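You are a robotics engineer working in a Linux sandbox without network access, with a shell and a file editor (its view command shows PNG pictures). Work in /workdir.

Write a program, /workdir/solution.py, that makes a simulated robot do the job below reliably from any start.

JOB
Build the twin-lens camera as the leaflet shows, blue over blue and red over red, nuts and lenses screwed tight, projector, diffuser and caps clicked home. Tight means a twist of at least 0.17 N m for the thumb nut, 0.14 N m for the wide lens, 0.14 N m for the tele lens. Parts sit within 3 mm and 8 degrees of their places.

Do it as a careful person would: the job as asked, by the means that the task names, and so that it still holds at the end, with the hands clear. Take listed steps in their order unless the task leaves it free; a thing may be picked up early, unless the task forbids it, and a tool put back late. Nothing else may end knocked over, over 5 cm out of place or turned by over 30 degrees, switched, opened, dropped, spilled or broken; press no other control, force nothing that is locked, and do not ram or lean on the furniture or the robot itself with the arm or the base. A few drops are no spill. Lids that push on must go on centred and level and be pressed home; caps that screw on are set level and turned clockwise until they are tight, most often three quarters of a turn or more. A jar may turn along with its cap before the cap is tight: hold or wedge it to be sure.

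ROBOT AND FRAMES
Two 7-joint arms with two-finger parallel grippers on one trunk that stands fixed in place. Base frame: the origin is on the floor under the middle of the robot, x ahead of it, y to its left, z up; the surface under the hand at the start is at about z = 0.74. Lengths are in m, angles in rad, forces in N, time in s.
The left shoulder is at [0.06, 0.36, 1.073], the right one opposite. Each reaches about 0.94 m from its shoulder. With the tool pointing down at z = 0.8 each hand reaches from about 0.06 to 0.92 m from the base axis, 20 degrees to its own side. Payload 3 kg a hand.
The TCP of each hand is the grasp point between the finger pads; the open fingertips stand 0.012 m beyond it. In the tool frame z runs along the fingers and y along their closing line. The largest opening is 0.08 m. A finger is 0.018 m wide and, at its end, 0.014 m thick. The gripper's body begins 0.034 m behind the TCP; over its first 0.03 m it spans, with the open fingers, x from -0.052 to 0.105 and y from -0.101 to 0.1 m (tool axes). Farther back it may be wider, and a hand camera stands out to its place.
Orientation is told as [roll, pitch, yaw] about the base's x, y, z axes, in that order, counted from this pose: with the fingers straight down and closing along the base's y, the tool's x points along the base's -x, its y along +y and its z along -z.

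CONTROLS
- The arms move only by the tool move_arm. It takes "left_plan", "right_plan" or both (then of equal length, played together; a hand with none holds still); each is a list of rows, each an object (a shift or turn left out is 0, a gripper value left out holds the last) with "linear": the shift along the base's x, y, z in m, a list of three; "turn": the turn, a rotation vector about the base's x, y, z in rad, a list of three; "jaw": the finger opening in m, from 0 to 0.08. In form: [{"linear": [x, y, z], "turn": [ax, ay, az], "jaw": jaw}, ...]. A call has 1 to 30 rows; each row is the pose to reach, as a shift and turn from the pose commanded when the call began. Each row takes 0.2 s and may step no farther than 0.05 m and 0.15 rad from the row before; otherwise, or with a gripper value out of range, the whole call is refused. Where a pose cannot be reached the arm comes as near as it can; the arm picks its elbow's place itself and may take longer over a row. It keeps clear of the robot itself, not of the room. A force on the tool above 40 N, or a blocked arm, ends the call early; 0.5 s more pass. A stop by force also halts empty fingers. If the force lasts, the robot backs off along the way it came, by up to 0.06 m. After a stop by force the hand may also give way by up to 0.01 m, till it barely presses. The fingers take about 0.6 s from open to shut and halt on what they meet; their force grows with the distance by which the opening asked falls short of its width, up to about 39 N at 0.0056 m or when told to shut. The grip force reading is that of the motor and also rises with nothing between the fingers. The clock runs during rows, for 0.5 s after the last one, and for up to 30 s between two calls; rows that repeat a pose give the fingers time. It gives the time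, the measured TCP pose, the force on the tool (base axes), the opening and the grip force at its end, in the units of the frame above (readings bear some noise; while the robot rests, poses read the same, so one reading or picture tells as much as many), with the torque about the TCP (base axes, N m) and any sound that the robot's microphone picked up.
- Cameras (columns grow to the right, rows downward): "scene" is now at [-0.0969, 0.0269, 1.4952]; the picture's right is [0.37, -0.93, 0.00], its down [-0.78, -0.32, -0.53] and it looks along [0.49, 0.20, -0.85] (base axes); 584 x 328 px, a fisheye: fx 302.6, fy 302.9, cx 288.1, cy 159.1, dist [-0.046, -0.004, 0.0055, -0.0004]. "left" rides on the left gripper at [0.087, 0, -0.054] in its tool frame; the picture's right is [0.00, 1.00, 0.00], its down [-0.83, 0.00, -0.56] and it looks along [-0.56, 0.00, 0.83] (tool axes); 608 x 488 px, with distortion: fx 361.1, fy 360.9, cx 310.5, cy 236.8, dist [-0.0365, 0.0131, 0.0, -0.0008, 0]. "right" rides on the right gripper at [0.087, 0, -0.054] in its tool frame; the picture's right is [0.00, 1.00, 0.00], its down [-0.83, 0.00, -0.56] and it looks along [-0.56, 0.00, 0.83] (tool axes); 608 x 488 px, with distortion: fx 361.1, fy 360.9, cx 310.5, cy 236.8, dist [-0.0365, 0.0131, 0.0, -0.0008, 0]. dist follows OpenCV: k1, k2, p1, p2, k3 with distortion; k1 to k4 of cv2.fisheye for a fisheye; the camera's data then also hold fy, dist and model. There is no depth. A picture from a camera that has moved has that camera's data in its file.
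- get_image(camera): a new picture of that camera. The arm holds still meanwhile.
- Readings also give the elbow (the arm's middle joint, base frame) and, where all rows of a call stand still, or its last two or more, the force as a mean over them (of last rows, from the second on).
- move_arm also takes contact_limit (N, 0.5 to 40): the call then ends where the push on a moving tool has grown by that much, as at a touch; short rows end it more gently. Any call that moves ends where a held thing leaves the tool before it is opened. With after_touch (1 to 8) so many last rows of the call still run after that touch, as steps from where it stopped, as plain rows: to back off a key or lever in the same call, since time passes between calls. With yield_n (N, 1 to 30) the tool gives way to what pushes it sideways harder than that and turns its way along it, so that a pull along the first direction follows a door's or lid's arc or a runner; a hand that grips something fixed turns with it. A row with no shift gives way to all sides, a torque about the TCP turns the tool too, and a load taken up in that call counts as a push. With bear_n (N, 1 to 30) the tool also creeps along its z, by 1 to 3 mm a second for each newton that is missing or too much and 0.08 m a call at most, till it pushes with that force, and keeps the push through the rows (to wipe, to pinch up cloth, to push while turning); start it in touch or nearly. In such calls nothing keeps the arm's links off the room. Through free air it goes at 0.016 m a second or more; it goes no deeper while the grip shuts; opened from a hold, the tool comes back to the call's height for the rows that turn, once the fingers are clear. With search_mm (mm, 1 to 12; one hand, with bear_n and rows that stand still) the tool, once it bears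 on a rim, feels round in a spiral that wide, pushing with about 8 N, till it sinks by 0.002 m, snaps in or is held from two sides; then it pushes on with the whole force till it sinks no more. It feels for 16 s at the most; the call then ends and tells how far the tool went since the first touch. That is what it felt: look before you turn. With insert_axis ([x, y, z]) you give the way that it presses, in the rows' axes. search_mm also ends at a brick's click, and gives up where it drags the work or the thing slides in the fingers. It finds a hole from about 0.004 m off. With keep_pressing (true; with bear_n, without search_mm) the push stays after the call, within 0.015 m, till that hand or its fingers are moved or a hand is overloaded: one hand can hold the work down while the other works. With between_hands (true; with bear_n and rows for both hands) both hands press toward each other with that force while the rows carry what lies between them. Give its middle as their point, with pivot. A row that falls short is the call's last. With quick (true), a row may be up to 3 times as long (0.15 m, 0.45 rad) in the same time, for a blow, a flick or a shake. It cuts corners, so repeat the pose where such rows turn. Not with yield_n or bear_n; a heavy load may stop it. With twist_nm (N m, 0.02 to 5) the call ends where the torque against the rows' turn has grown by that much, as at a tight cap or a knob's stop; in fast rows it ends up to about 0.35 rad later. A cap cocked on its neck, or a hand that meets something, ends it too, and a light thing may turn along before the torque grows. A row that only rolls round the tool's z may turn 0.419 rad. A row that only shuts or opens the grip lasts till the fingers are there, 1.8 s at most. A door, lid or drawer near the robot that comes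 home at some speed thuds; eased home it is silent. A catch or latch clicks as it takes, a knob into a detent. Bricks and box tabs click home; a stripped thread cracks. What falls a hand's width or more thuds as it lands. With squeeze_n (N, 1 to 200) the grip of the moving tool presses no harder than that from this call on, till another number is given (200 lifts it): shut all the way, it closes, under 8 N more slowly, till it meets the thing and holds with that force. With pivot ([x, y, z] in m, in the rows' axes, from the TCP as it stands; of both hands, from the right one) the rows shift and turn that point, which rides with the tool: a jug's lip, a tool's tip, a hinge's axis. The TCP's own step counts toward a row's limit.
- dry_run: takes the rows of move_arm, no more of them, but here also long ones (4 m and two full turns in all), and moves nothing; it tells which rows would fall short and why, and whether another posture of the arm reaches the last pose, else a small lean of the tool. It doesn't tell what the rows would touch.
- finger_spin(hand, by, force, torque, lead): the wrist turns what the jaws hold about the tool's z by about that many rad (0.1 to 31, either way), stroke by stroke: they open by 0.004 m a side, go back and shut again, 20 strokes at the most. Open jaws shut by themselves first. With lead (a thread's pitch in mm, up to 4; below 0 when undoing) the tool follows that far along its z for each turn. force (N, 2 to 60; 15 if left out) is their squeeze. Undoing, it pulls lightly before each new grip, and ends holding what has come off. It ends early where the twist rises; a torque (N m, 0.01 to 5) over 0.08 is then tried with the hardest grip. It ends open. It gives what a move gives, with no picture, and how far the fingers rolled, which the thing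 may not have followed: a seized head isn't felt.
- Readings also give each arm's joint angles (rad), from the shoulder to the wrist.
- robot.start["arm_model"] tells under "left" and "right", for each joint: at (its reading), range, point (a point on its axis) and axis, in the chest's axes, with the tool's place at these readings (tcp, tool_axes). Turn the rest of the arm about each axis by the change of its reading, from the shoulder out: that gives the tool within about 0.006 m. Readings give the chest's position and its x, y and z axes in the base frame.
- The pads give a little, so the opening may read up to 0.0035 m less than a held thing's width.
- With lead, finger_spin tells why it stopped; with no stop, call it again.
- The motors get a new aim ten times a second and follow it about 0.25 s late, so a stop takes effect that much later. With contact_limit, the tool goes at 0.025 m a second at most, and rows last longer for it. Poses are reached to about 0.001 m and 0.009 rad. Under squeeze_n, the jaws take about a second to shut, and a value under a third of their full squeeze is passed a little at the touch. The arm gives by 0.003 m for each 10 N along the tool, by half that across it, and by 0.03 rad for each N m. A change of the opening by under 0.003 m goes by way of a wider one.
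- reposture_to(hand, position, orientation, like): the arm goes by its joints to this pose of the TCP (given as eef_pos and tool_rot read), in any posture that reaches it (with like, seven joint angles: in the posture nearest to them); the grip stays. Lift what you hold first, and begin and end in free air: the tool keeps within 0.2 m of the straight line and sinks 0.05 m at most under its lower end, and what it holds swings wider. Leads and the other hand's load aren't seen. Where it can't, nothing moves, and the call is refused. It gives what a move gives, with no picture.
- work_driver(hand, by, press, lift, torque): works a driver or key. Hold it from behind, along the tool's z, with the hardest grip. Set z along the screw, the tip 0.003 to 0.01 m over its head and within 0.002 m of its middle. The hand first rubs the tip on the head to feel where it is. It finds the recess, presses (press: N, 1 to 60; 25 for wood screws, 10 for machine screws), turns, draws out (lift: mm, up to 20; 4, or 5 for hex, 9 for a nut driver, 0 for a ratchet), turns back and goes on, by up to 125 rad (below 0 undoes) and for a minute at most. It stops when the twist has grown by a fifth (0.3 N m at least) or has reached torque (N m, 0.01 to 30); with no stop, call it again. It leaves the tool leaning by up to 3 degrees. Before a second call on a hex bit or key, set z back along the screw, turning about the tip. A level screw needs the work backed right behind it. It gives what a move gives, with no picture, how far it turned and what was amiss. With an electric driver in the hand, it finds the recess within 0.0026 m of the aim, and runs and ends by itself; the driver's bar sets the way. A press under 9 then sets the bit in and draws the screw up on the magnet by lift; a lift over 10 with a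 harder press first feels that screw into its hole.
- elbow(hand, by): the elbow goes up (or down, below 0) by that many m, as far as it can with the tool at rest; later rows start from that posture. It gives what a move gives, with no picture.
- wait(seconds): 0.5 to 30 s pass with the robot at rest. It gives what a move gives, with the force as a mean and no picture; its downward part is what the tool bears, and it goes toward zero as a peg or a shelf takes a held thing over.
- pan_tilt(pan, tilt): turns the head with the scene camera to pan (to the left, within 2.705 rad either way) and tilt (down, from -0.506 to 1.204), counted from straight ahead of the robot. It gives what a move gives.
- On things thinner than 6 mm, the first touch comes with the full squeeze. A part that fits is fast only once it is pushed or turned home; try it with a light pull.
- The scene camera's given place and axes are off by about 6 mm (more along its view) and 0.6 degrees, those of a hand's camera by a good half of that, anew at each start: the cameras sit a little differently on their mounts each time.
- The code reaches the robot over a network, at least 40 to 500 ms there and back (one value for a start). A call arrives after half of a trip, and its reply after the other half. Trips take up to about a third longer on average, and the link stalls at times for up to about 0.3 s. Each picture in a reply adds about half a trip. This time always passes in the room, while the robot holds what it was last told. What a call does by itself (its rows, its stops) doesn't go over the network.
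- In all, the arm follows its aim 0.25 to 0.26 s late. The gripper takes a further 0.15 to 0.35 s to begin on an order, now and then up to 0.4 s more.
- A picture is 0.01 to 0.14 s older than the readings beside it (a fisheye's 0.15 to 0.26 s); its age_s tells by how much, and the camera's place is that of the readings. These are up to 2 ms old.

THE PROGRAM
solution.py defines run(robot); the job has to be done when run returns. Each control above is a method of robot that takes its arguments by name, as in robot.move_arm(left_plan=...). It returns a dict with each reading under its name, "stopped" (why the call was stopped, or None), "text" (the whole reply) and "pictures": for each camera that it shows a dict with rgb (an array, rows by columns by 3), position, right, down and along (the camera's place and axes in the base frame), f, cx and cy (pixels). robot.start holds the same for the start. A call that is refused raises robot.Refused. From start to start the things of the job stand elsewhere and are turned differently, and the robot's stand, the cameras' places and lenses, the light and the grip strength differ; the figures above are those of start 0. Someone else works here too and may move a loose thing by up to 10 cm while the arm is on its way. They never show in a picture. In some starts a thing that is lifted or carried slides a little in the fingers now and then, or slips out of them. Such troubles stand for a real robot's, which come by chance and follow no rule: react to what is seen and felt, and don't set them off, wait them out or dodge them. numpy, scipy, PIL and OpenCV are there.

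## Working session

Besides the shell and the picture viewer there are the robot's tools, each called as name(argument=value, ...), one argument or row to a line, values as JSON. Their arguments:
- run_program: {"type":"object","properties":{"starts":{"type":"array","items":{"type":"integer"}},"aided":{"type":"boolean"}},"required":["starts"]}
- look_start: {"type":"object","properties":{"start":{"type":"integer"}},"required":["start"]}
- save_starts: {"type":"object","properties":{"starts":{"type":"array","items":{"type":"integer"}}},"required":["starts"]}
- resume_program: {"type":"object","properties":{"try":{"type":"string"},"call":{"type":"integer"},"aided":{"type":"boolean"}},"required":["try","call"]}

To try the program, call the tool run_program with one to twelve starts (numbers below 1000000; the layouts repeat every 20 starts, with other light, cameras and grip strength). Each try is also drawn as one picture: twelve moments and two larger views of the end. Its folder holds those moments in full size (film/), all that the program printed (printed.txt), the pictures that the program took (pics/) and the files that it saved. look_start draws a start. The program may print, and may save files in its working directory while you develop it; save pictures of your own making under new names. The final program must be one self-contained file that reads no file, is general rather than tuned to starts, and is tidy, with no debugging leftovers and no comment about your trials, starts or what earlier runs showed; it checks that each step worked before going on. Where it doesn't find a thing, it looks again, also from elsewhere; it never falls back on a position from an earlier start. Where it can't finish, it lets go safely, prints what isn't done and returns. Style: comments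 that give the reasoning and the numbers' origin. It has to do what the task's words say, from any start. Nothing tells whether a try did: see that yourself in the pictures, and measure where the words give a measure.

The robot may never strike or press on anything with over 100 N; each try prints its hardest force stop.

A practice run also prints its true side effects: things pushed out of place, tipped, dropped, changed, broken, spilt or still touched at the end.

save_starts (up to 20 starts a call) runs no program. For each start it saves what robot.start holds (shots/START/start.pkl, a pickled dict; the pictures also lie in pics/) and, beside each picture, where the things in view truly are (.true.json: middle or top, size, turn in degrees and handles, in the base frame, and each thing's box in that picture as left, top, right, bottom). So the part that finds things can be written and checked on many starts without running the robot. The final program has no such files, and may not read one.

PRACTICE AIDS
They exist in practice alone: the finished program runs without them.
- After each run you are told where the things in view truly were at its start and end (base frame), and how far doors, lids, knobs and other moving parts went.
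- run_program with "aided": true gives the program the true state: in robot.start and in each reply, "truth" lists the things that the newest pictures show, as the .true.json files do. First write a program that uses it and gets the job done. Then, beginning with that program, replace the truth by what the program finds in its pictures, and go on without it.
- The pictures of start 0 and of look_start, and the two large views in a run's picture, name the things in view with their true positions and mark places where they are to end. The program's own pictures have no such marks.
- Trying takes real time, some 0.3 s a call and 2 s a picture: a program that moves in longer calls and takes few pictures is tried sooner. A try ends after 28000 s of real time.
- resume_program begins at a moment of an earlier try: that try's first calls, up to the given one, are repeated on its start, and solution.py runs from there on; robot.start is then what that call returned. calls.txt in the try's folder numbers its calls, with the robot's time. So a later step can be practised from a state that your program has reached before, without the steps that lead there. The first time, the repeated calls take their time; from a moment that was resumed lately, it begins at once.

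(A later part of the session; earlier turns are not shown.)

run_program(
  starts=[178,179,180,181,182,183],
  aided=true,
)

```text
start 178: the program ran to its end; ended at 2944 s after 1228 calls; force stops 0; side effects: none; picture: runs/050_start178/film.png
truly, at the start (base frame, m): camera base middle [0.539, 0.203, 0.771], turned -94.0 degrees; sensor board middle [0.384, 0.341, 0.747], turned 41.0 degrees; filter cell middle [0.442, 0.286, 0.747], turned 167.0 degrees; light baffle middle [0.483, 0.415, 0.751], turned 138.0 degrees; spacer middle [0.581, 0.029, 0.755], turned 154.0 degrees; sensor board middle [0.367, 0.145, 0.747], turned 134.0 degrees; filter cell middle [0.647, 0.296, 0.747], turned -17.0 degrees; light baffle middle [0.409, 0.478, 0.751], turned -75.0 degrees; spacer middle [0.702, 0.176, 0.755], turned -136.0 degrees; front plate middle [0.596, 0.532, 0.759], turned -115.0 degrees; thumb nut middle [0.441, 0.116, 0.747], turned -1.0 degrees; thumb nut middle [0.607, -0.042, 0.747], turned -27.0 degrees; dot projector middle [0.494, -0.119, 0.753], turned -67.0 degrees; diffuser middle [0.457, 0.232, 0.749], turned -66.0 degrees; wide lens middle [0.661, 0.122, 0.76], turned -178.0 degrees; lens cap middle [0.336, 0.054, 0.746], turned 124.0 degrees
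truly, at the end (base frame, m): camera base middle [0.534, 0.203, 0.771], turned -96.0 degrees; sensor board middle [0.54, 0.252, 0.769], turned 84.0 degrees; filter cell middle [0.541, 0.251, 0.778], turned 164.0 degrees; light baffle middle [0.54, 0.251, 0.775], turned 81.0 degrees; spacer middle [0.524, 0.106, 0.773], turned -96.0 degrees; sensor board middle [0.529, 0.154, 0.769], turned 84.0 degrees; filter cell middle [0.53, 0.154, 0.778], turned -53.0 degrees; light baffle middle [0.53, 0.154, 0.775], turned -122.0 degrees; spacer middle [0.546, 0.301, 0.773], turned 150.0 degrees; front plate middle [0.469, 0.21, 0.753], turned -94.0 degrees; thumb nut middle [0.441, 0.117, 0.747], turned -2.0 degrees; thumb nut middle [0.607, -0.042, 0.747], turned -27.0 degrees; dot projector middle [0.534, 0.203, 0.773], turned -49.0 degrees; diffuser middle [0.404, 0.391, 0.749], turned -70.0 degrees; wide lens middle [0.661, 0.122, 0.76], turned -178.0 degrees; lens cap middle [0.336, 0.054, 0.746], turned 124.0 degrees
 116 T[ -63.9 -122.4  -25.7]tilt4
[1195 2797s] seek nut [500. 234.] 0.46 [504.9 239.4 772.7] 116 T[ -63.9 -122.4  -25.7]tilt4
[1195 2797s] seek nut [512. 174.] 0.46 [504.9 239.4 772.7] 116 T[ -63.9 -122.4  -25.7]tilt4
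[1195 2797s] seek nut [500. 210.] 0.46 [504.9 239.4 772.7] 116 T[ -63.9 -122.4  -25.7]tilt4
[1195 2797s] seek nut [540. 174.] 0.46 [504.9 239.4 772.7] 116 T[ -63.9 -122.4  -25.7]tilt4
[1205 2847s]   work [ 0.2 -0.1  0. ] 0.0007 0.79 0.92 T[-0.3  0.  -0.1]yaw0
[1205 2847s] seek nut [540. 174.] 0.37 [536.1 179.2 768.8] 92 T[-95.1 -62.2 -21.8]tilt4
[1205 2847s] seek nut [532. 118.] 0.38 [532.4 123.2 769.9] 130 T[-91.4  -6.2 -22.9]tilt4
[1205 2847s] seek nut [432. 114.] 0.39 [441.7 135.4 775.2] 120 T[ -0.7 -18.4 -28.2]tilt4
[1205 2847s] seek nut [556. 158.] 0.53 [552.5 173.3 771.1] 63 T[-111.5  -56.3  -24.1]tilt4
[1205 2847s] seek nut [516. 178.] 0.53 [552.5 173.3 771.1] 63 T[-111.5  -56.3  -24.1]tilt4
[1205 2847s] seek nut [548. 226.] 0.53 [552.5 173.3 771.1] 63 T[-111.5  -56.3  -24.1]tilt4
[1205 2847s] seek nut [552. 202.] 0.53 [552.5 173.3 771.1] 63 T[-111.5  -56.3  -24.1]tilt4
[1205 2847s] seek nut [564. 262.] 0.53 [552.5 173.3 771.1] 63 T[-111.5  -56.3  -24.1]tilt4
[1215 2900s]   unwind right -0.38 -> 0.028 [ 0.3  0.   0.4 -1.  -3.  -3. ]
[1217 2901s] seek nut [ 860. -186.] 0.36 [ 862.6 -195.2  751.1] 66 T[-421.6  312.2   -4.1]tilt4
[1217 2901s] seek nut [ 876. -222.] 0.36 [ 862.6 -195.2  751.1] 66 T[-421.6  312.2   -4.1]tilt4
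[1217 2901s] seek nut [ 888. -258.] 0.36 [ 862.6 -195.2  751.1] 66 T[-421.6  312.2   -4.1]tilt4
[1228 2943s]   work [ 0.1 -0.3  0. ] -0.0013 0.77 0.85 T[-0.4  0.3 -0.1]yaw0
[1228 2943s] seek nut [536. 114.] 0.38 [548.6 105.5 771.8] 76 T[-107.6   11.5  -24.8]tilt4
[1228 2943s] seek nut [552. 230.] 0.55 [565.5 245.7 769.1] 77 T[-124.5 -128.7  -22.1]tilt4
[1228 2943s] seek nut [556. 150.] 0.57 [553.4 141.4 770.4] 77 T[-112.4  -24.4  -23.4]tilt4
[1228 2943s] seek nut [568. 250.] 0.57 [553.4 141.4 770.4] 77 T[-112.4  -24.4  -23.4]tilt4
[1228 2943s] seek nut [440. 122.] 0.57 [553.4 141.4 770.4] 77 T[-112.4  -24.4  -23.4]tilt4
[1228 2943s] seek nut [560. 286.] 0.57 [553.4 141.4 770.4] 77 T[-112.4  -24.4  -23.4]tilt4
[1228 2943s] seek nut [548. 174.] 0.57 [553.4 141.4 770.4] 77 T[-112.4  -24.4  -23.4]tilt4
[1228 2943s] seek nut [556. 202.] 0.57 [553.4 141.4 770.4] 77 T[-112.4  -24.4  -23.4]tilt4
[1228 2943s]   shift left nut 77 [ 0.  34.4 -7. ] 23.6 [-28.1  35.3   1. ]
[1228 2943s] TIME UP
[1228 2943s] real time 3604 cpu 1910

start 179: the program ran to its end; ended at 2000 s after 1355 calls; force stops 0; side effects: none; picture: runs/050_start179/film.png
truly, at the start (base frame, m): camera base middle [0.668, 0.202, 0.771], turned -174.0 degrees; sensor board middle [0.492, 0.341, 0.747], turned 61.0 degrees; filter cell middle [0.582, 0.298, 0.747], turned -174.0 degrees; light baffle middle [0.527, 0.604, 0.751], turned -120.0 degrees; spacer middle [0.627, -0.159, 0.755], turned -126.0 degrees; sensor board middle [0.586, 0.096, 0.747], turned 114.0 degrees; light baffle middle [0.571, 0.428, 0.751], turned 118.0 degrees; spacer middle [0.629, 0.003, 0.755], turned -166.0 degrees; front plate middle [0.704, 0.385, 0.759], turned -96.0 degrees; thumb nut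 middle [0.735, -0.104, 0.747], turned 171.0 degrees; thumb nut middle [0.545, -0.144, 0.747], turned -39.0 degrees; dot projector middle [0.617, 0.04, 0.753], turned 92.0 degrees; diffuser middle [0.683, 0.07, 0.749], turned 42.0 degrees; wide lens middle [0.45, 0.19, 0.76], turned 163.0 degrees; lens cap middle [0.486, -0.175, 0.746], turned 85.0 degrees; tele lens middle [0.793, -0.153, 0.77], turned 109.0 degrees
truly, at the end (base frame, m): camera base middle [0.656, 0.201, 0.771], turned -176.0 degrees; sensor board middle [0.606, 0.197, 0.769], turned -176.0 degrees; light baffle middle [0.606, 0.196, 0.775], turned -93.0 degrees; spacer middle [0.558, 0.194, 0.773], turned -57.0 degrees; sensor board middle [0.706, 0.204, 0.769], turned -176.0 degrees; light baffle middle [0.706, 0.204, 0.775], turned 168.0 degrees; spacer middle [0.753, 0.208, 0.773], turned -111.0 degrees; front plate middle [0.656, 0.201, 0.793], turned -176.0 degrees; thumb nut middle [0.753, 0.208, 0.801], turned -44.0 degrees; thumb nut middle [0.558, 0.194, 0.801], turned 85.0 degrees; dot projector middle [0.656, 0.201, 0.773], turned 151.0 degrees; diffuser middle [0.656, 0.201, 0.798], turned -73.0 degrees; wide lens middle [0.706, 0.204, 0.814], turned -70.0 degrees; lens cap middle [0.706, 0.204, 0.831], turned 129.0 degrees; tele lens middle [0.606, 0.197, 0.824], turned -140.0 degrees; lens cap middle [0.606, 0.197, 0.851], turned 136.0 degrees
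76
[1240 1834s]   aim T[-0.4 -0.4 -0. ] T[-0.8 -0.3 -0.1]yaw1
[1241 1835s]   touch -1.0  T[-0.2 -0.9 -0.4]
[1242 1839s]   stroke 5.1 True -0.04 [ -1.1   0.  106.4]
[1250 1852s]   stroke 10.3 True -0.03 [ -1.   -0.5 105.7]
[1258 1865s]   stroke 15.5 True -0.02 [ -0.3  -0.8 106. ]
[1265 1877s]   stroke 20.7 True 0.03 [ -0.8  -0.2 103.5]
[1271 1888s]   stroke 24.9 False 0.04 [ -0.8   0.5 104.6]
[1283 1901s]   tighten -0.013 0.217 [0.17, 0.18, 0.22, 0.18, 0.21, 0.25] 
[1283 1901s]   stroke 25.2 False 0.24 [ -1.   -0.6 104.5]
[1287 1905s]   work [-0.7  0.6  0. ] -0.0136 0.68 0.72 T[-0.   0.1 -0.1]yaw0
[1287 1905s]   confirm tele [0.3 0.8 0. ] 0.0 0.86 0.92 T[-0.1 -0.2 -0.1] T[ 0.3  0.6 -0.1]
[1287 1905s] == blue cap -50
[1289 1914s]   unwind left 0.42 -> 0.086 [-0.3 -0.3 -0.2 -5.   3.  -3. ]
[1292 1916s]   pick blue cap [-1.1  0.2  0. ] 1.0 T[ 0.1 -0.1  0.1]
[1295 1918s]   pick blue cap [-0.  -0.3  0. ] 1.0 T[0.1 0.2 0.1]
[1306 1928s]   pick blue cap [-0.5 -0.2  0. ] 1.0 T[0.6 0.4 0.1]
[1306 1928s]   held [-0.6 -0.1 14.5] 0.0451 T[0.6 0.4 0.1]
[1312 1939s]   grip [ 0.3  0.  -0.2] [-0.  -0.2 -0. ] 0.96 0.99 T[0.1 0.3 0.1] T[ 0.3  0.  -0.2]
[1312 1939s]   work [-0.2 -0.3  0. ] 0.0043 0.57 0.9 T[ 0.2  0.4 -0.1]yaw0
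[1312 1939s]   host [ 0.3 -0.8  0. ] 0.0 0.82
[1314 1944s]   aim T[-0.3  0.9 -0.1] T[ 0.2  0.4 -0.1]yaw0
[1315 1946s]   touch 0.9  T[-0.7  0.7  0.7]
[1317 1948s]   press 14 -0.2 heard: snap T[ 0.1  0.6 -0.2]
[1321 1953s]   work [0.1 0.1 0. ] 0.0017 0.6 0.87 T[ 0.1  0.2 -0.1]yaw0
[1321 1953s]   confirm blue cap [-0.4  0.6  0. ] 0.0 0.94 1.0 T[ 0.4 -0.   0.6] T[0.1 0.6 0.6]
[1321 1953s] == red cap 50
[1325 1960s]   pick red cap [-1.2 -0.4  0. ] 0.99 T[-0.1 -0.2  0.1]
[1328 1962s]   pick red cap [ 0.1 -0.1  0. ] 1.0 T[-0.2 -0.1  0.1]
[1338 1971s]   pick red cap [0.3 0.2 0. ] 1.0 T[ 0.5 -0.4  0.1]
[1338 1971s]   held [-0.  -0.1 14.5] 0.0361 T[ 0.5 -0.4  0.1]
[1343 1980s]   grip [ 0.2  0.  -0.2] [ 0.  -0.4  0. ] 0.98 0.98 T[-0.4 -0.1 -0.3] T[-0.3 -0.3 -0.4]
[1343 1980s]   work [ 0.  -0.1  0. ] -0.0021 0.61 0.89 T[ 0.1  0.3 -0.1]yaw0
[1343 1980s]   host [-0.  -1.2  0. ] 0.0 0.93
[1347 1986s]   aim T[-0.4 -0.  -0.1] T[ 0.1  0.3 -0.1]yaw0
[1348 1988s]   touch 1.2  T[-0.2  0.3  0.4]
[1350 1991s]   press 14 -0.3 heard: snap T[-0.1 -0.1 -0.1]
[1354 1995s]   work [0.  0.1 0. ] -0.0014 0.69 0.88 T[ 0.1  0.2 -0.1]yaw0
[1354 1995s]   confirm red cap [-0.3  0.8  0. ] 0.0 1.0 0.99 T[ 0.4 -0.6  0.6] T[0.  0.3 0.6]
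The camera is built.
[1355 2000s] real time 2057 cpu 239

start 180: the program ran to its end; ended at 1153 s after 583 calls; force stops 0; side effects: none; picture: runs/050_start180/film.png
truly, at the start (base frame, m): camera base middle [0.451, 0.344, 0.771], turned -79.0 degrees; sensor board middle [0.389, 0.515, 0.747], turned 156.0 degrees; filter cell middle [0.673, 0.369, 0.747], turned 92.0 degrees; light baffle middle [0.474, 0.534, 0.751], turned -146.0 degrees; spacer middle [0.642, -0.172, 0.755], turned 45.0 degrees; sensor board middle [0.675, 0.262, 0.747], turned -57.0 degrees; light baffle middle [0.55, 0.546, 0.751], turned 112.0 degrees; spacer middle [0.499, 0.101, 0.755], turned 10.0 degrees; front plate middle [0.655, 0.513, 0.759], turned -88.0 degrees; thumb nut middle [0.548, 0.028, 0.747], turned -106.0 degrees; thumb nut middle [0.583, -0.062, 0.747], turned -129.0 degrees; dot projector middle [0.691, -0.233, 0.753], turned 89.0 degrees; diffuser middle [0.612, 0.235, 0.749], turned 86.0 degrees; wide lens middle [0.701, -0.046, 0.76], turned 91.0 degrees; lens cap middle [0.49, -0.211, 0.746], turned -66.0 degrees; tele lens middle [0.478, -0.009, 0.77], turned 12.0 degrees
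truly, at the end (base frame, m): camera base middle [0.441, 0.35, 0.771], turned -80.0 degrees; sensor board middle [0.432, 0.4, 0.769], turned 100.0 degrees; filter cell middle [0.451, 0.301, 0.778], turned 38.0 degrees; light baffle middle [0.432, 0.4, 0.775], turned 152.0 degrees; spacer middle [0.458, 0.254, 0.773], turned 44.0 degrees; sensor board middle [0.45, 0.301, 0.769], turned -80.0 degrees; filter cell middle [0.433, 0.4, 0.778], turned -106.0 degrees; light baffle middle [0.45, 0.301, 0.775], turned 75.0 degrees; spacer middle [0.425, 0.447, 0.773], turned 30.0 degrees; front plate middle [0.488, 0.39, 0.757], turned -76.0 degrees; thumb nut middle [0.548, 0.028, 0.747], turned -106.0 degrees; thumb nut middle [0.583, -0.062, 0.747], turned -129.0 degrees; dot projector middle [0.441, 0.35, 0.773], turned 153.0 degrees; diffuser middle [0.612, 0.235, 0.749], turned 86.0 degrees; wide lens middle [0.701, -0.046, 0.76], turned 91.0 degrees; lens cap middle [0.49, -0.211, 0.746], turned -66.0 degrees
7]tilt26yaw0
[465 789s]   pick edges plate [-0.   0.1  0. ] 0.73 T[ 0.  -0.8 -0.7]tilt26yaw0
plate: the plate is not well between the fingers
[484 821s]   work [-0.1  0.   0. ] -0.0011 0.73 0.82 T[ 0.6  0.3 -0.1]yaw0
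[484 821s] seek plate [413.3 348.7] 0.18 [444.  350.2 794.7] 0 T[ 47.   36.8 -39.7]tilt26yaw0
[484 821s] seek plate [489.8 388.5] 0.84 [490.7 387.1 755.6] 27 T[ 0.3 -0.1 -0.6]tilt26yaw0
[488 861s]   pick edges plate [ 0.7 -0.8  0. ] 0.65 T[-0.3  0.7 -0.6]tilt26yaw0
[491 864s]   pick edges plate [-0.1 -0.1  0. ] 0.67 T[-0.3  0.7 -0.6]tilt26yaw0
plate: the plate is not well between the fingers
[513 900s]   work [0.4 0.3 0. ] -0.0001 0.74 0.84 T[ 0.2 -0.  -0.1]yaw0
[513 900s] seek plate [413.6 349. ] 0.17 [443.7 350.3 794.7] 0 T[ 47.3  36.7 -39.7]tilt26yaw0
[513 900s] seek plate [490.1 388.6] 0.83 [490.8 387.2 756.1] 27 T[ 0.2 -0.2 -1.1]tilt26yaw0
[516 936s]   pick edges plate [0.6 0.8 0. ] 0.67 T[-0.4 -1.  -1.1]tilt26yaw0
[519 938s]   pick edges plate [-0.   0.4  0. ] 0.63 T[-0.3 -1.4 -1.1]tilt26yaw0
plate: the plate is not well between the fingers
[537 971s]   unwind left -0.53 -> -0.052 [0.1 0.3 0.4 2.  0.  6. ]
[539 972s]   work [-0.1 -0.2  0. ] -0.0005 0.74 0.79 T[ 0.3  0.2 -0.1]yaw0
[539 972s] seek plate [413.5 348.7] 0.18 [444.1 350.1 794.4] 0 T[ 46.9  36.9 -39.4]tilt26yaw1
[539 972s] seek plate [490.1 388.4] 0.83 [490.8 387.1 755.9] 27 T[ 0.2 -0.1 -0.9]tilt26yaw0
[543 1013s]   pick edges plate [ 0.8 -0.7  0. ] 0.57 T[-0.6  0.6 -0.9]tilt26yaw0
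[546 1016s]   pick edges plate [ 0.1 -0.5  0. ] 0.54 T[-0.7  1.1 -0.9]tilt26yaw0
plate: the plate is not well between the fingers
[560 1045s]   work [-0.  0.  0.] 0.0005 0.73 0.82 T[ 0.4  0.2 -0.1]yaw0
[560 1045s] seek plate [413.5 348.8] 0.17 [443.8 350.  794.6] 0 T[ 47.2  37.  -39.6]tilt26yaw1
[560 1045s] seek plate [490.1 388.4] 0.85 [490.9 387.1 755.4] 27 T[ 0.1 -0.1 -0.4]tilt26yaw0
[564 1086s]   pick edges plate [ 0.1 -0.1  0. ] 0.68 T[ 0.  -0.  -0.4]tilt26yaw0
[567 1089s]   pick edges plate [ 0.2 -0.7  0. ] 0.7 T[-0.2  0.7 -0.4]tilt26yaw0
plate: the plate is not well between the fingers
Stopped: the plate is not well between the fingers. Not done: plate, nut, nut, diffuser, wide, tele, blue cap, red cap.
[582 1120s]   work [-1.6  0.   0. ] 0.012 0.73 0.8 T[-0.1 -0.8 -0.1]yaw1
[582 1120s] seek plate [411.9 348.5] 0.18 [442.5 349.9 793. ] 0 T[ 45.5  40.1 -36. ]tilt22yaw5
[582 1120s] seek plate [487.4 391.1] 0.8 [488.2 389.8 757.1] 22 T[-0.2  0.2 -0.1]tilt22yaw0
[583 1153s] real time 1183 cpu 282

start 181: the program ran to its end; ended at 1866 s after 1151 calls; force stops 0; side effects: none; picture: runs/050_start181/film.png
truly, at the start (base frame, m): camera base middle [0.57, 0.047, 0.771], turned -92.0 degrees; sensor board middle [0.484, 0.361, 0.747], turned 110.0 degrees; light baffle middle [0.406, 0.118, 0.751], turned -29.0 degrees; spacer middle [0.701, 0.043, 0.755], turned -13.0 degrees; sensor board middle [0.443, 0.44, 0.747], turned -153.0 degrees; filter cell middle [0.651, 0.083, 0.747], turned -154.0 degrees; light baffle middle [0.487, 0.108, 0.751], turned -102.0 degrees; spacer middle [0.692, -0.133, 0.755], turned -95.0 degrees; front plate middle [0.696, 0.358, 0.759], turned -77.0 degrees; thumb nut middle [0.374, -0.148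, 0.747], turned -164.0 degrees; thumb nut middle [0.627, -0.103, 0.747], turned -30.0 degrees; dot projector middle [0.445, 0.049, 0.753], turned 57.0 degrees; diffuser middle [0.464, -0.101, 0.749], turned -105.0 degrees; wide lens middle [0.601, -0.18, 0.76], turned 128.0 degrees; lens cap middle [0.685, -0.283, 0.746], turned -79.0 degrees; tele lens middle [0.804, -0.207, 0.77], turned -106.0 degrees
truly, at the end (base frame, m): camera base middle [0.567, 0.045, 0.771], turned -91.0 degrees; spacer middle [0.565, -0.054, 0.773], turned -152.0 degrees; front plate middle [0.566, 0.044, 0.793], turned -91.0 degrees; thumb nut middle [0.565, -0.053, 0.801], turned 65.0 degrees; thumb nut middle [0.569, 0.142, 0.801], turned 102.0 degrees; diffuser middle [0.566, 0.044, 0.798], turned -11.0 degrees; wide lens middle [0.567, 0.094, 0.814], turned -57.0 degrees; lens cap middle [0.567, 0.094, 0.831], turned -18.0 degrees; tele lens middle [0.565, -0.006, 0.824], turned 13.0 degrees; lens cap middle [0.565, -0.006, 0.851], turned -161.0 degrees; plate rest middle [0.696, 0.358, 0.747], turned -77.0 degrees
 0.1]
[1056 1692s]   pick blue cap [0.  0.4 0. ] 0.98 T[0.4 0.2 0.1]
[1056 1692s]   held [ 0.   0.2 15.3] 0.0451 T[0.4 0.2 0.1]
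[1057 1694s]   set down right blue cap [ 540.  -190.   755.4] [ 0.   0.  64.5] 0.0 True
[1066 1714s]   pick blue cap [-0.1 -0.3  0. ] 1.0 T[-0.3 -0.2  0.1]
[1069 1717s]   pick blue cap [-0.  -0.1  0. ] 1.0 T[-0.2 -0.1  0.1]
[1074 1724s]   pick blue cap [-0.   0.1  0. ] 1.0 T[-0.2 -0.1  0.1]
[1074 1724s]   held [-0.1  0.  14.2] 0.0451 T[-0.2 -0.1  0.1]
[1077 1732s] INJECTED at row 16 of 22
[1077 1732s]   STOP injected slip [562.   59.5 894.3   0.3  -0.1 -72.1]
blue cap: the blue cap left the fingers
[1089 1755s]   work [ 0.2 -0.3  0. ] 0.0 0.88 0.95 T[ 0.1  1.2 -0.1]yaw0
[1089 1755s] seek blue cap [456.  42.] 1.0 [456.3  39.2 746.5] 0 T[-0.3 -0.2 -0.5]
[1094 1777s]   pick blue cap [-0.6 -0.2  0. ] 1.0 T[ 0.2 -0.   0.1]
[1097 1780s]   pick blue cap [-0.4  0.1  0. ] 1.0 T[ 0.7 -0.1  0.1]
[1104 1789s]   pick blue cap [ 0.4 -0.1  0. ] 1.0 T[ 0.2 -0.1  0.1]
[1104 1789s]   held [-0.5  0.1 14.8] 0.0453 T[ 0.2 -0.1  0.1]
[1109 1798s]   grip [ 0.2 -0.  -0.2] [-0.  -0.1 -0. ] 0.96 0.99 T[-0.5 -0.3 -0.2] T[-0.5 -0.5 -0.3]
[1109 1798s]   work [0.  0.6 0. ] -0.0007 0.75 0.96 T[ 0.1  0.6 -0.1]yaw0
[1109 1798s]   host [-0.3 -0.9  0. ] 0.0 0.74
[1113 1805s]   aim T[ 0.2  0.1 -0.1] T[ 0.1  0.6 -0.1]yaw0
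[1114 1807s]   touch 1.0  T[-0.5  0.   0.6]
[1116 1810s]   press 14 -0.2 heard: snap T[-0.3  0.4 -0.2]
[1120 1814s]   work [ 0.1 -0.2  0. ] 0.0001 0.79 0.9 T[-0.   0.8 -0.1]yaw0
[1120 1814s]   confirm blue cap [0.1 0.5 0. ] 0.0 0.99 1.0 T[-0.5  0.2  0.6] T[-0.4  0.8  0.6]
[1120 1814s] == red cap 50
[1124 1823s]   pick red cap [-0.5  0.3  0. ] 0.99 T[-0.3  0.2  0.1]
[1127 1826s]   pick red cap [0.2 0.  0. ] 0.99 T[-0.4  0.2  0.1]
[1134 1834s]   pick red cap [-0.2 -0.   0. ] 0.99 T[-0.3  0.3  0.1]
[1134 1834s]   held [ 0.  -0.  15.1] 0.0366 T[-0.3  0.3  0.1]
[1139 1844s]   grip [ 0.3 -0.  -0.3] [-0.  -0.3 -0. ] 0.98 0.98 T[0.2 0.3 0.2] T[ 0.1  0.  -0. ]
[1139 1844s]   work [ 0.1 -0.1  0. ] -0.0011 0.75 0.94 T[-0.1  0.9 -0.1]yaw0
[1139 1844s]   host [-0.8 -1.   0. ] 0.0 0.97
[1143 1850s]   aim T[0.3 0.2 0.6] T[-0.1  0.9 -0.1]yaw0
[1144 1852s]   touch 0.9  T[ 0.1 -0.   0.8]
[1146 1856s]   press 14 -0.1 heard: snap T[-0.1  0.5 -0.2]
[1150 1860s]   work [ 0.  -0.2  0. ] 0.0007 0.89 0.93 T[-0.1  1.1 -0.1]yaw0
[1150 1860s]   confirm red cap [0.3 0.9 0. ] 0.0 0.93 0.99 T[-0.1  0.2  0.6] T[0.3 1.1 0.6]
The camera is built.
[1151 1865s] real time 1920 cpu 153

start 182: the program ran to its end; ended at 1103 s after 658 calls; force stops 0; side effects: none; picture: runs/050_start182/film.png
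truly, at the start (base frame, m): camera base middle [0.484, 0.246, 0.771], turned -105.0 degrees; sensor board middle [0.443, 0.43, 0.747], turned 73.0 degrees; filter cell middle [0.599, 0.23, 0.747], turned 171.0 degrees; light baffle middle [0.336, 0.528, 0.751], turned 57.0 degrees; spacer middle [0.465, -0.205, 0.755], turned 1.0 degrees; sensor board middle [0.412, 0.071, 0.747], turned 9.0 degrees; filter cell middle [0.467, 0.547, 0.747], turned 57.0 degrees; light baffle middle [0.506, 0.63, 0.751], turned -47.0 degrees; spacer middle [0.654, 0.106, 0.755], turned 145.0 degrees; front plate middle [0.614, 0.527, 0.759], turned -71.0 degrees; thumb nut middle [0.655, 0.215, 0.747], turned -151.0 degrees; thumb nut middle [0.498, 0.053, 0.747], turned 60.0 degrees; dot projector middle [0.385, -0.051, 0.753], turned -178.0 degrees; diffuser middle [0.664, -0.052, 0.749], turned 13.0 degrees; wide lens middle [0.498, -0.111, 0.76], turned 101.0 degrees; lens cap middle [0.322, -0.098, 0.746], turned 119.0 degrees
truly, at the end (base frame, m): camera base middle [0.483, 0.243, 0.771], turned -105.0 degrees; sensor board middle [0.496, 0.291, 0.769], turned 75.0 degrees; filter cell middle [0.496, 0.291, 0.778], turned 156.0 degrees; light baffle middle [0.496, 0.291, 0.775], turned -16.0 degrees; spacer middle [0.457, 0.149, 0.773], turned -68.0 degrees; sensor board middle [0.47, 0.196, 0.769], turned 75.0 degrees; filter cell middle [0.47, 0.196, 0.778], turned 12.0 degrees; light baffle middle [0.47, 0.196, 0.775], turned -116.0 degrees; spacer middle [0.509, 0.338, 0.773], turned 77.0 degrees; front plate middle [0.428, 0.258, 0.754], turned -105.0 degrees; thumb nut middle [0.655, 0.215, 0.747], turned -151.0 degrees; thumb nut middle [0.498, 0.053, 0.747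], turned 60.0 degrees; dot projector middle [0.483, 0.243, 0.773], turned -164.0 degrees; diffuser middle [0.664, -0.052, 0.749], turned 13.0 degrees; wide lens middle [0.498, -0.111, 0.76], turned 101.0 degrees; lens cap middle [0.322, -0.098, 0.746], turned 119.0 degrees
2 0.2 0. ] 0.81 T[ 0.1  0.  -0.1]tilt23yaw1
plate: the plate is not well between the fingers
[529 806s]   unwind left 0.44 -> 0.014 [ 0.5  0.2  0.4  2.  -5.  -4. ]
[539 823s]   work [-0.1  0.   0. ] 0.0003 0.65 0.84 T[-0.9 -0.9 -0.1]yaw0
[539 823s] seek plate [424.7 260.1] 0.82 [426.9 258.1 754.4] 23 T[ 0.1 -0.1 -0.4]tilt23yaw1
[539 823s]   shift left plate 23 [-25.7  23.6  63.6] 47.6 [25.8  0.   1. ]
[544 851s]   pick edges plate [-0.2  0.1  0. ] 0.83 T[ 0.4 -0.2 -0.4]tilt23yaw1
[547 853s]   pick edges plate [-0.3 -0.3  0. ] 0.73 T[ 0.7  0.1 -0.4]tilt23yaw1
plate: the plate is not well between the fingers
[569 893s]   unwind left -0.57 -> -0.098 [0.5 0.5 0.3 1.  0.  3. ]
[571 894s]   work [-0.  -0.1  0. ] -0.0002 0.64 0.86 T[-0.8 -0.8 -0.1]yaw0
[571 894s] seek plate [424.6 260. ] 0.84 [426.9 258.  754.6] 23 T[ 0.1 -0.  -0.6]tilt23yaw1
[571 894s]   shift left plate 23 [  25.7  -23.6 -116.4] 47.6 [-25.8   0.    1. ]
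[575 917s]   pick edges plate [0.  0.6 0. ] 0.87 T[ 0.1 -0.6 -0.6]tilt23yaw1
[578 919s]   pick edges plate [0.1 0.3 0. ] 0.79 T[-0.1 -1.  -0.6]tilt23yaw1
plate: the plate is not well between the fingers
[599 954s]   work [0.1 0.  0. ] -0.001 0.66 0.82 T[-0.9 -0.8 -0.1]yaw1
[599 954s] seek plate [425.1 260. ] 0.83 [427.3 257.9 754.7] 24 T[-0.3  0.1 -0.7]tilt23yaw1
[599 954s]   shift left plate 24 [-26.2  23.5  63.4] 47.6 [25.8  0.   1. ]
[604 982s]   pick edges plate [-0.4  0.1  0. ] 0.73 T[ 0.1  0.  -0.7]tilt23yaw1
[607 985s]   pick edges plate [-0.2 -0.3  0. ] 0.65 T[ 0.3  0.3 -0.7]tilt23yaw1
plate: the plate is not well between the fingers
[624 1019s]   unwind left -0.46 -> -0.077 [ 0.1  0.   0.1 -2.   0.   3. ]
[626 1020s]   work [-0.1  0.1  0. ] 0.0006 0.61 0.83 T[-0.8 -0.9 -0.1]yaw0
[626 1020s] seek plate [426.1 260.5] 0.84 [428.2 258.3 754.3] 24 T[-0.2 -0.3 -0.3]tilt24yaw0
[626 1020s]   shift left plate 24 [ 25.9  23.4 -94.5] 47.6 [25.8  0.   1. ]
[630 1043s]   pick edges plate [ 0.1 -0.1  0. ] 0.77 T[-0.3 -0.2 -0.3]tilt24yaw0
[633 1045s]   pick edges plate [ 0.1 -0.1  0. ] 0.73 T[-0.4 -0.2 -0.3]tilt24yaw0
plate: the plate is not well between the fingers
Stopped: the plate is not well between the fingers. Not done: plate, nut, nut, diffuser, wide, tele, blue cap, red cap.
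[647 1068s]   unwind left 0.48 -> 0.01 [-0.2  0.4  0.2  1.   2.  -1. ]
[657 1084s]   work [0.2 0.2 0. ] -0.0006 0.61 0.83 T[-1.1 -1.1 -0.1]yaw1
[657 1084s] seek plate [426.4 260.6] 0.82 [428.3 258.4 754.7] 24 T[-0.3 -0.4 -0.7]tilt24yaw0
[658 1102s] real time 1078 cpu 203

start 183: the program ran to its end; ended at 1987 s after 1318 calls; force stops 0; side effects: none; picture: runs/050_start183/film.png
truly, at the start (base frame, m): camera base middle [0.595, 0.089, 0.771], turned -86.0 degrees; sensor board middle [0.444, 0.315, 0.747], turned -51.0 degrees; filter cell middle [0.545, 0.325, 0.747], turned -168.0 degrees; light baffle middle [0.445, 0.127, 0.751], turned 73.0 degrees; spacer middle [0.497, 0.047, 0.755], turned -146.0 degrees; sensor board middle [0.495, -0.018, 0.747], turned -79.0 degrees; light baffle middle [0.552, 0.395, 0.751], turned -67.0 degrees; spacer middle [0.753, -0.15, 0.755], turned -162.0 degrees; front plate middle [0.656, 0.335, 0.759], turned -84.0 degrees; thumb nut middle [0.515, -0.336, 0.747], turned -165.0 degrees; thumb nut middle [0.642, -0.067, 0.747], turned 121.0 degrees; dot projector middle [0.581, -0.377, 0.753], turned -16.0 degrees; diffuser middle [0.653, -0.121, 0.749], turned 164.0 degrees; wide lens middle [0.802, -0.316, 0.76], turned 61.0 degrees; lens cap middle [0.523, -0.159, 0.746], turned 171.0 degrees; tele lens middle [0.401, -0.195, 0.77], turned 162.0 degrees
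truly, at the end (base frame, m): camera base middle [0.592, 0.089, 0.771], turned -87.0 degrees; sensor board middle [0.595, 0.039, 0.769], turned -87.0 degrees; filter cell middle [0.59, 0.139, 0.778], turned 167.0 degrees; light baffle middle [0.59, 0.139, 0.775], turned 80.0 degrees; spacer middle [0.588, 0.188, 0.773], turned -1.0 degrees; sensor board middle [0.59, 0.14, 0.769], turned -87.0 degrees; filter cell middle [0.596, 0.039, 0.778], turned -68.0 degrees; light baffle middle [0.596, 0.039, 0.775], turned -58.0 degrees; spacer middle [0.597, -0.009, 0.773], turned -71.0 degrees; front plate middle [0.524, 0.088, 0.745], turned -85.0 degrees; thumb nut middle [0.515, -0.336, 0.747], turned -165.0 degrees; thumb nut middle [0.642, -0.067, 0.747], turned 121.0 degrees; dot projector middle [0.592, 0.089, 0.773], turned 82.0 degrees; diffuser middle [0.653, -0.121, 0.749], turned 164.0 degrees; wide lens middle [0.802, -0.316, 0.76], turned 61.0 degrees; lens cap middle [0.523, -0.159, 0.746], turned 171.0 degrees
 1856s]   set down right red cap [404.4 133.9 754.3] [  0.    0.  168.9] 0.0 True
[1226 1864s]   shift right red cap 0 [  0.   0. 169.] 36.6 [0. 0. 1.]
[1229 1868s]   pick red cap [ 0.5 -0.3  0. ] 0.98 T[ 118.4 -292.8    0.1]
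[1232 1870s]   pick red cap [0.  0.3 0. ] 0.98 T[ 118.3 -293.1    0.1]
[1238 1877s]   pick red cap [-0.4  0.   0. ] 0.96 T[ 118.7 -293.1    0.1]
[1238 1877s]   held [-0.6  0.1 14.3] 0.0366 T[ 118.7 -293.1    0.1]
[1239 1878s]   set down right red cap [404.6 133.9 754.3] [  0.    0.  168.9] 0.0 True
[1243 1886s]   shift right red cap 0 [  0.   0. 169.] 36.6 [0. 0. 1.]
[1246 1891s]   pick red cap [ 0.4 -0.2  0. ] 0.98 T[ 118.5 -293.     0.1]
[1249 1894s]   pick red cap [0.3 0.1 0. ] 0.98 T[ 118.2 -293.1    0.1]
[1253 1898s]   pick red cap [-0.5 -0.3  0. ] 0.95 T[ 118.7 -292.8    0.1]
[1253 1898s]   held [ 0.   0.1 13.5] 0.0364 T[ 118.7 -292.8    0.1]
[1254 1900s]   set down right red cap [404.  134.  753.6] [  0.    0.  168.9] 0.0 True
[1258 1907s]   shift right red cap 0 [  0.    0.  168.5] 36.6 [0. 0. 1.]
[1261 1912s]   pick red cap [-0.2  0.   0. ] 0.98 T[ 119.3 -293.3    0.1]
[1264 1914s]   pick red cap [ 0.3 -0.1  0. ] 0.98 T[ 119.  -293.2    0.1]
[1276 1926s]   pick red cap [-0.5 -0.3  0. ] 0.95 T[ 119.5 -292.9    0.1]
[1276 1926s]   held [ 0.9  0.2 14.8] 0.0367 T[ 119.5 -292.9    0.1]
[1277 1928s]   set down right red cap [403.1 134.2 754.8] [  0.    0.  168.9] 0.0 True
[1281 1935s]   shift right red cap 0 [  0.    0.  169.4] 36.6 [0. 0. 1.]
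[1284 1940s]   pick red cap [ 0.2 -0.1  0. ] 0.99 T[ 118.3 -293.6    0.1]
[1287 1942s]   pick red cap [-0.3  0.1  0. ] 0.98 T[ 118.6 -293.6    0.1]
[1291 1947s]   pick red cap [-0.9  0.1  0. ] 0.95 T[ 119.5 -293.7    0.1]
[1291 1947s]   held [-0.9  0.2 15.6] 0.0368 T[ 119.5 -293.7    0.1]
[1292 1948s]   set down right red cap [404.8 133.8 755.7] [  0.    0.  168.9] 0.01 True
[1296 1956s]   shift right red cap 0 [  0.    0.  168.8] 36.6 [0. 0. 1.]
[1299 1960s]   pick red cap [ 0.3 -1.4  0. ] 0.98 T[ 118.4 -292.1    0.1]
[1302 1963s]   pick red cap [ 0.  -0.1  0. ] 0.98 T[ 118.4 -292.     0.1]
[1310 1970s]   pick red cap [-0.6 -0.1  0. ] 0.94 T[ 119.  -291.9    0.1]
[1310 1970s]   held [-0.6  0.1 14. ] 0.0366 T[ 119.  -291.9    0.1]
[1311 1972s]   set down right red cap [404.6 133.9 754.1] [  0.    0.  168.9] 0.0 True
plate: the plate could not be taken
Stopped: the plate could not be taken. Not done: plate, nut, nut, diffuser, wide, tele, blue cap, red cap.
[1318 1987s] real time 1757 cpu 229
```

```bash
cd /workdir; grep -l "plate left" runs/*/printed.txt; for s in 178 180 182 183; do echo "## $s"; grep -n -A14 "== plate" runs/050_start$s/printed.txt | cut -c1-170 | head -24; done; ls runs/050_start180/film
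```

```text
runs/021_start121/printed.txt
runs/041_start167/printed.txt
runs/050_start178/printed.txt
runs/050_start180/printed.txt
runs/050_start182/printed.txt
runs/050_start183/printed.txt
## 178
170:[476 724s] == plate 0
171-[481 734s]   pick plate [-0.9 -0.   0. ] 0.98 T[-0.1 -0.5  0. ]yaw-0
172-[484 736s]   pick plate [-0.1 -0.4  0. ] 0.98 T[ 0.  -0.1  0. ]yaw-0
173-[494 748s]   pick plate [1.  0.1 0. ] 0.98 T[ 0.  -0.2  0. ]yaw-0
174-[494 748s]   held [0.8 0.1 8.6] 0.0481 T[ 0.  -0.2  0. ]yaw-0
175-[497 756s]   unwind left 0.36 -> 0.126 [-0.1 -0.1 -0.4  0.   0.   0. ]
176-[499 757s]   work [0.8 0.3 0. ] -0.0056 0.73 0.89 T[-0.6  0.1 -0.1]yaw1
177-[501 763s] INJECTED at row 0 of 4
178-[501 763s]   STOP injected slip [535.5 203.  837.   -0.1   0.1 -97.3]
179-plate: the plate left the fingers
180-[513 785s]   work [-0.2 -0.2  0. ] 0.0051 0.85 0.86 T[-0.4  0.3 -0.1]yaw0
181-[513 785s] seek plate [469.5 211.9] 0.79 [468.9 210.4 753. ] 4 T[ 0.1 -0.4 -0. ]tilt4yaw-0
182-[513 785s] gone nut
183-[523 820s]   work [-0.3  0.2  0. ] -0.0009 0.75 0.89 T[-0.2  0.1 -0.1]yaw0
184-[523 820s] seek nut [428. 246.] 0.86 [427.1 240.9 748.6] 0 T[  13.9 -123.9   -1.6]tilt4
## 180
162:[426 697s] == plate 0
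163-[430 703s]   pick plate [-0.7  0.6  0. ] 0.98 T[-0.  0.  0.]yaw1
164-[433 706s]   pick plate [-0.  -0.1  0. ] 0.96 T[0.  0.1 0. ]yaw1
165-[442 716s]   pick plate [-0.3  0.1  0. ] 0.98 T[0.3 0.  0. ]yaw0
166-[442 716s]   held [-47.9  -0.    7.9] 0.0477 T[0.3 0.  0. ]yaw0
167-[445 725s] INJECTED at row 13 of 18
168-[445 725s]   STOP injected slip [425.  402.7 832.5   0.1  -0.3 -82.1]
169-plate: the plate left the fingers
170-[452 738s]   unwind left 0.46 -> -0.002 [ 0.5 -0.3  0.4  2.  -1.   2. ]
171-[457 749s]   unwind left -0.48 -> -0.147 [-0.2 -0.4  0.4  2.  -2.   5. ]
172-[459 751s]   work [-0.6  0.1  0. ] 0.0019 0.77 0.86 T[ 0.5  0.3 -0.1]yaw0
173-[459 751s] seek plate [412.5 348.2] 0.19 [442.4 350.8 789.9] 0 T[ 48.6  36.2 -34.9]tilt26yaw-0
174-[459 751s] seek plate [488.9 388.1] 0.9 [490.7 387.1 755.7] 27 T[ 0.3 -0.1 -0.7]tilt26yaw0
175-[462 786s]   pick edges plate [0.3 0.6 0. ] 0.72 T[-0.  -0.7 -0.7]tilt26yaw0
176-[465 789s]   pick edges plate [-0.   0.1  0. ] 0.73 T[ 0.  -0.8 -0.7]tilt26yaw0
## 182
174:[472 704s] == plate 0
175-[476 711s]   pick plate [-0.8  0.4  0. ] 0.98 T[ 0.1 -0.1  0. ]yaw1
176-[479 713s]   pick plate [-0.1  0.3  0. ] 0.99 T[ 0.1 -0.4  0. ]yaw1
177-[490 724s]   pick plate [0.8 0.5 0. ] 0.97 T[ 0.3 -0.9  0. ]yaw-0
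178-[490 724s]   held [-0.5  0.3  8. ] 0.0476 T[ 0.3 -0.9  0. ]yaw-0
179-[494 732s]   work [-0.3  0.1  0. ] -0.0054 0.7 0.9 T[-0.7 -0.9 -0.1]yaw1
180-[496 738s] INJECTED at row 1 of 4
181-[496 738s]   STOP injected slip [ 483.5  244.6  836.6   -0.3    0.1 -106. ]
182-plate: the plate left the fingers
183-[508 760s]   work [ 0.3 -0.1  0. ] 0.0058 0.71 0.84 T[-1.  -0.9 -0.1]yaw0
184-[508 760s] seek plate [425.9 259.8] 0.88 [427.  257.9 754.1] 23 T[ 0.   0.1 -0.1]tilt23yaw1
185-[508 760s]   shift left plate 23 [ 25.6  23.6 -94.7] 47.6 [25.8  0.   1. ]
186-[512 782s]   pick edges plate [-0.3 -0.2  0. ] 0.87 T[ 0.3  0.2 -0.1]tilt23yaw1
187-[515 784s]   pick edges plate [0.2 0.2 0. ] 0.81 T[ 0.1  0.  -0.1]tilt23yaw1
188-plate: the plate is not well between the fingers
## 183
199:[534 874s] == plate 0
200-[538 882s]   pick plate [-0.4 -0.2  0. ] 0.97 T[0.3 0.5 0. ]yaw-0
201-[541 884s]   pick plate [-0.1  0.1  0. ] 0.96 T[0.3 0.4 0. ]yaw0
202-[546 890s]   pick plate [-0.5 -0.2  0. ] 0.94 T[-0.1  0.7  0. ]yaw0
203-[546 890s]   held [-0.3 -0.1  8.1] 0.0475 T[-0.1  0.7  0. ]yaw0
204-[550 897s]   work [-0.4 -0.2  0. ] 0.0011 0.76 0.91 T[-0.7 -0.5 -0.1]yaw0
205-[552 902s] INJECTED at row 0 of 4
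206-[552 902s]   STOP injected slip [592.3  90.7 835.5  -0.2  -0.6 -87.6]
207-plate: the plate left the fingers
208-[559 915s]   unwind left -0.58 -> -0.091 [-0.2  0.5  0.4  1.  -2.   5. ]
209-[564 926s]   unwind left 0.44 -> 0.08 [0.2 0.2 0.6 0.  1.  4. ]
210-[566 927s]   work [0.2 0.1 0. ] -0.0002 0.82 0.86 T[-0.9 -0.6 -0.1]yaw0
211-[566 927s] seek plate [526.8  92.8] 0.78 [524.2  87.6 745. ] 0 T[-0.2  0.4  0. ]yaw1
212-[566 927s]   shift right red cap 0 [  0.   0. 105.] 36.6 [0. 0. 1.]
213-[570 954s]   pick red cap [-0.4 -0.   0. ] 0.98 T[ 130.  -351.4    0.1]
00_0s.png
01_40s.png
02_74s.png
03_96s.png
04_139s.png
05_247s.png
06_346s.png
07_480s.png
08_663s.png
09_785s.png
10_1009s.png
11_1153s.png
```

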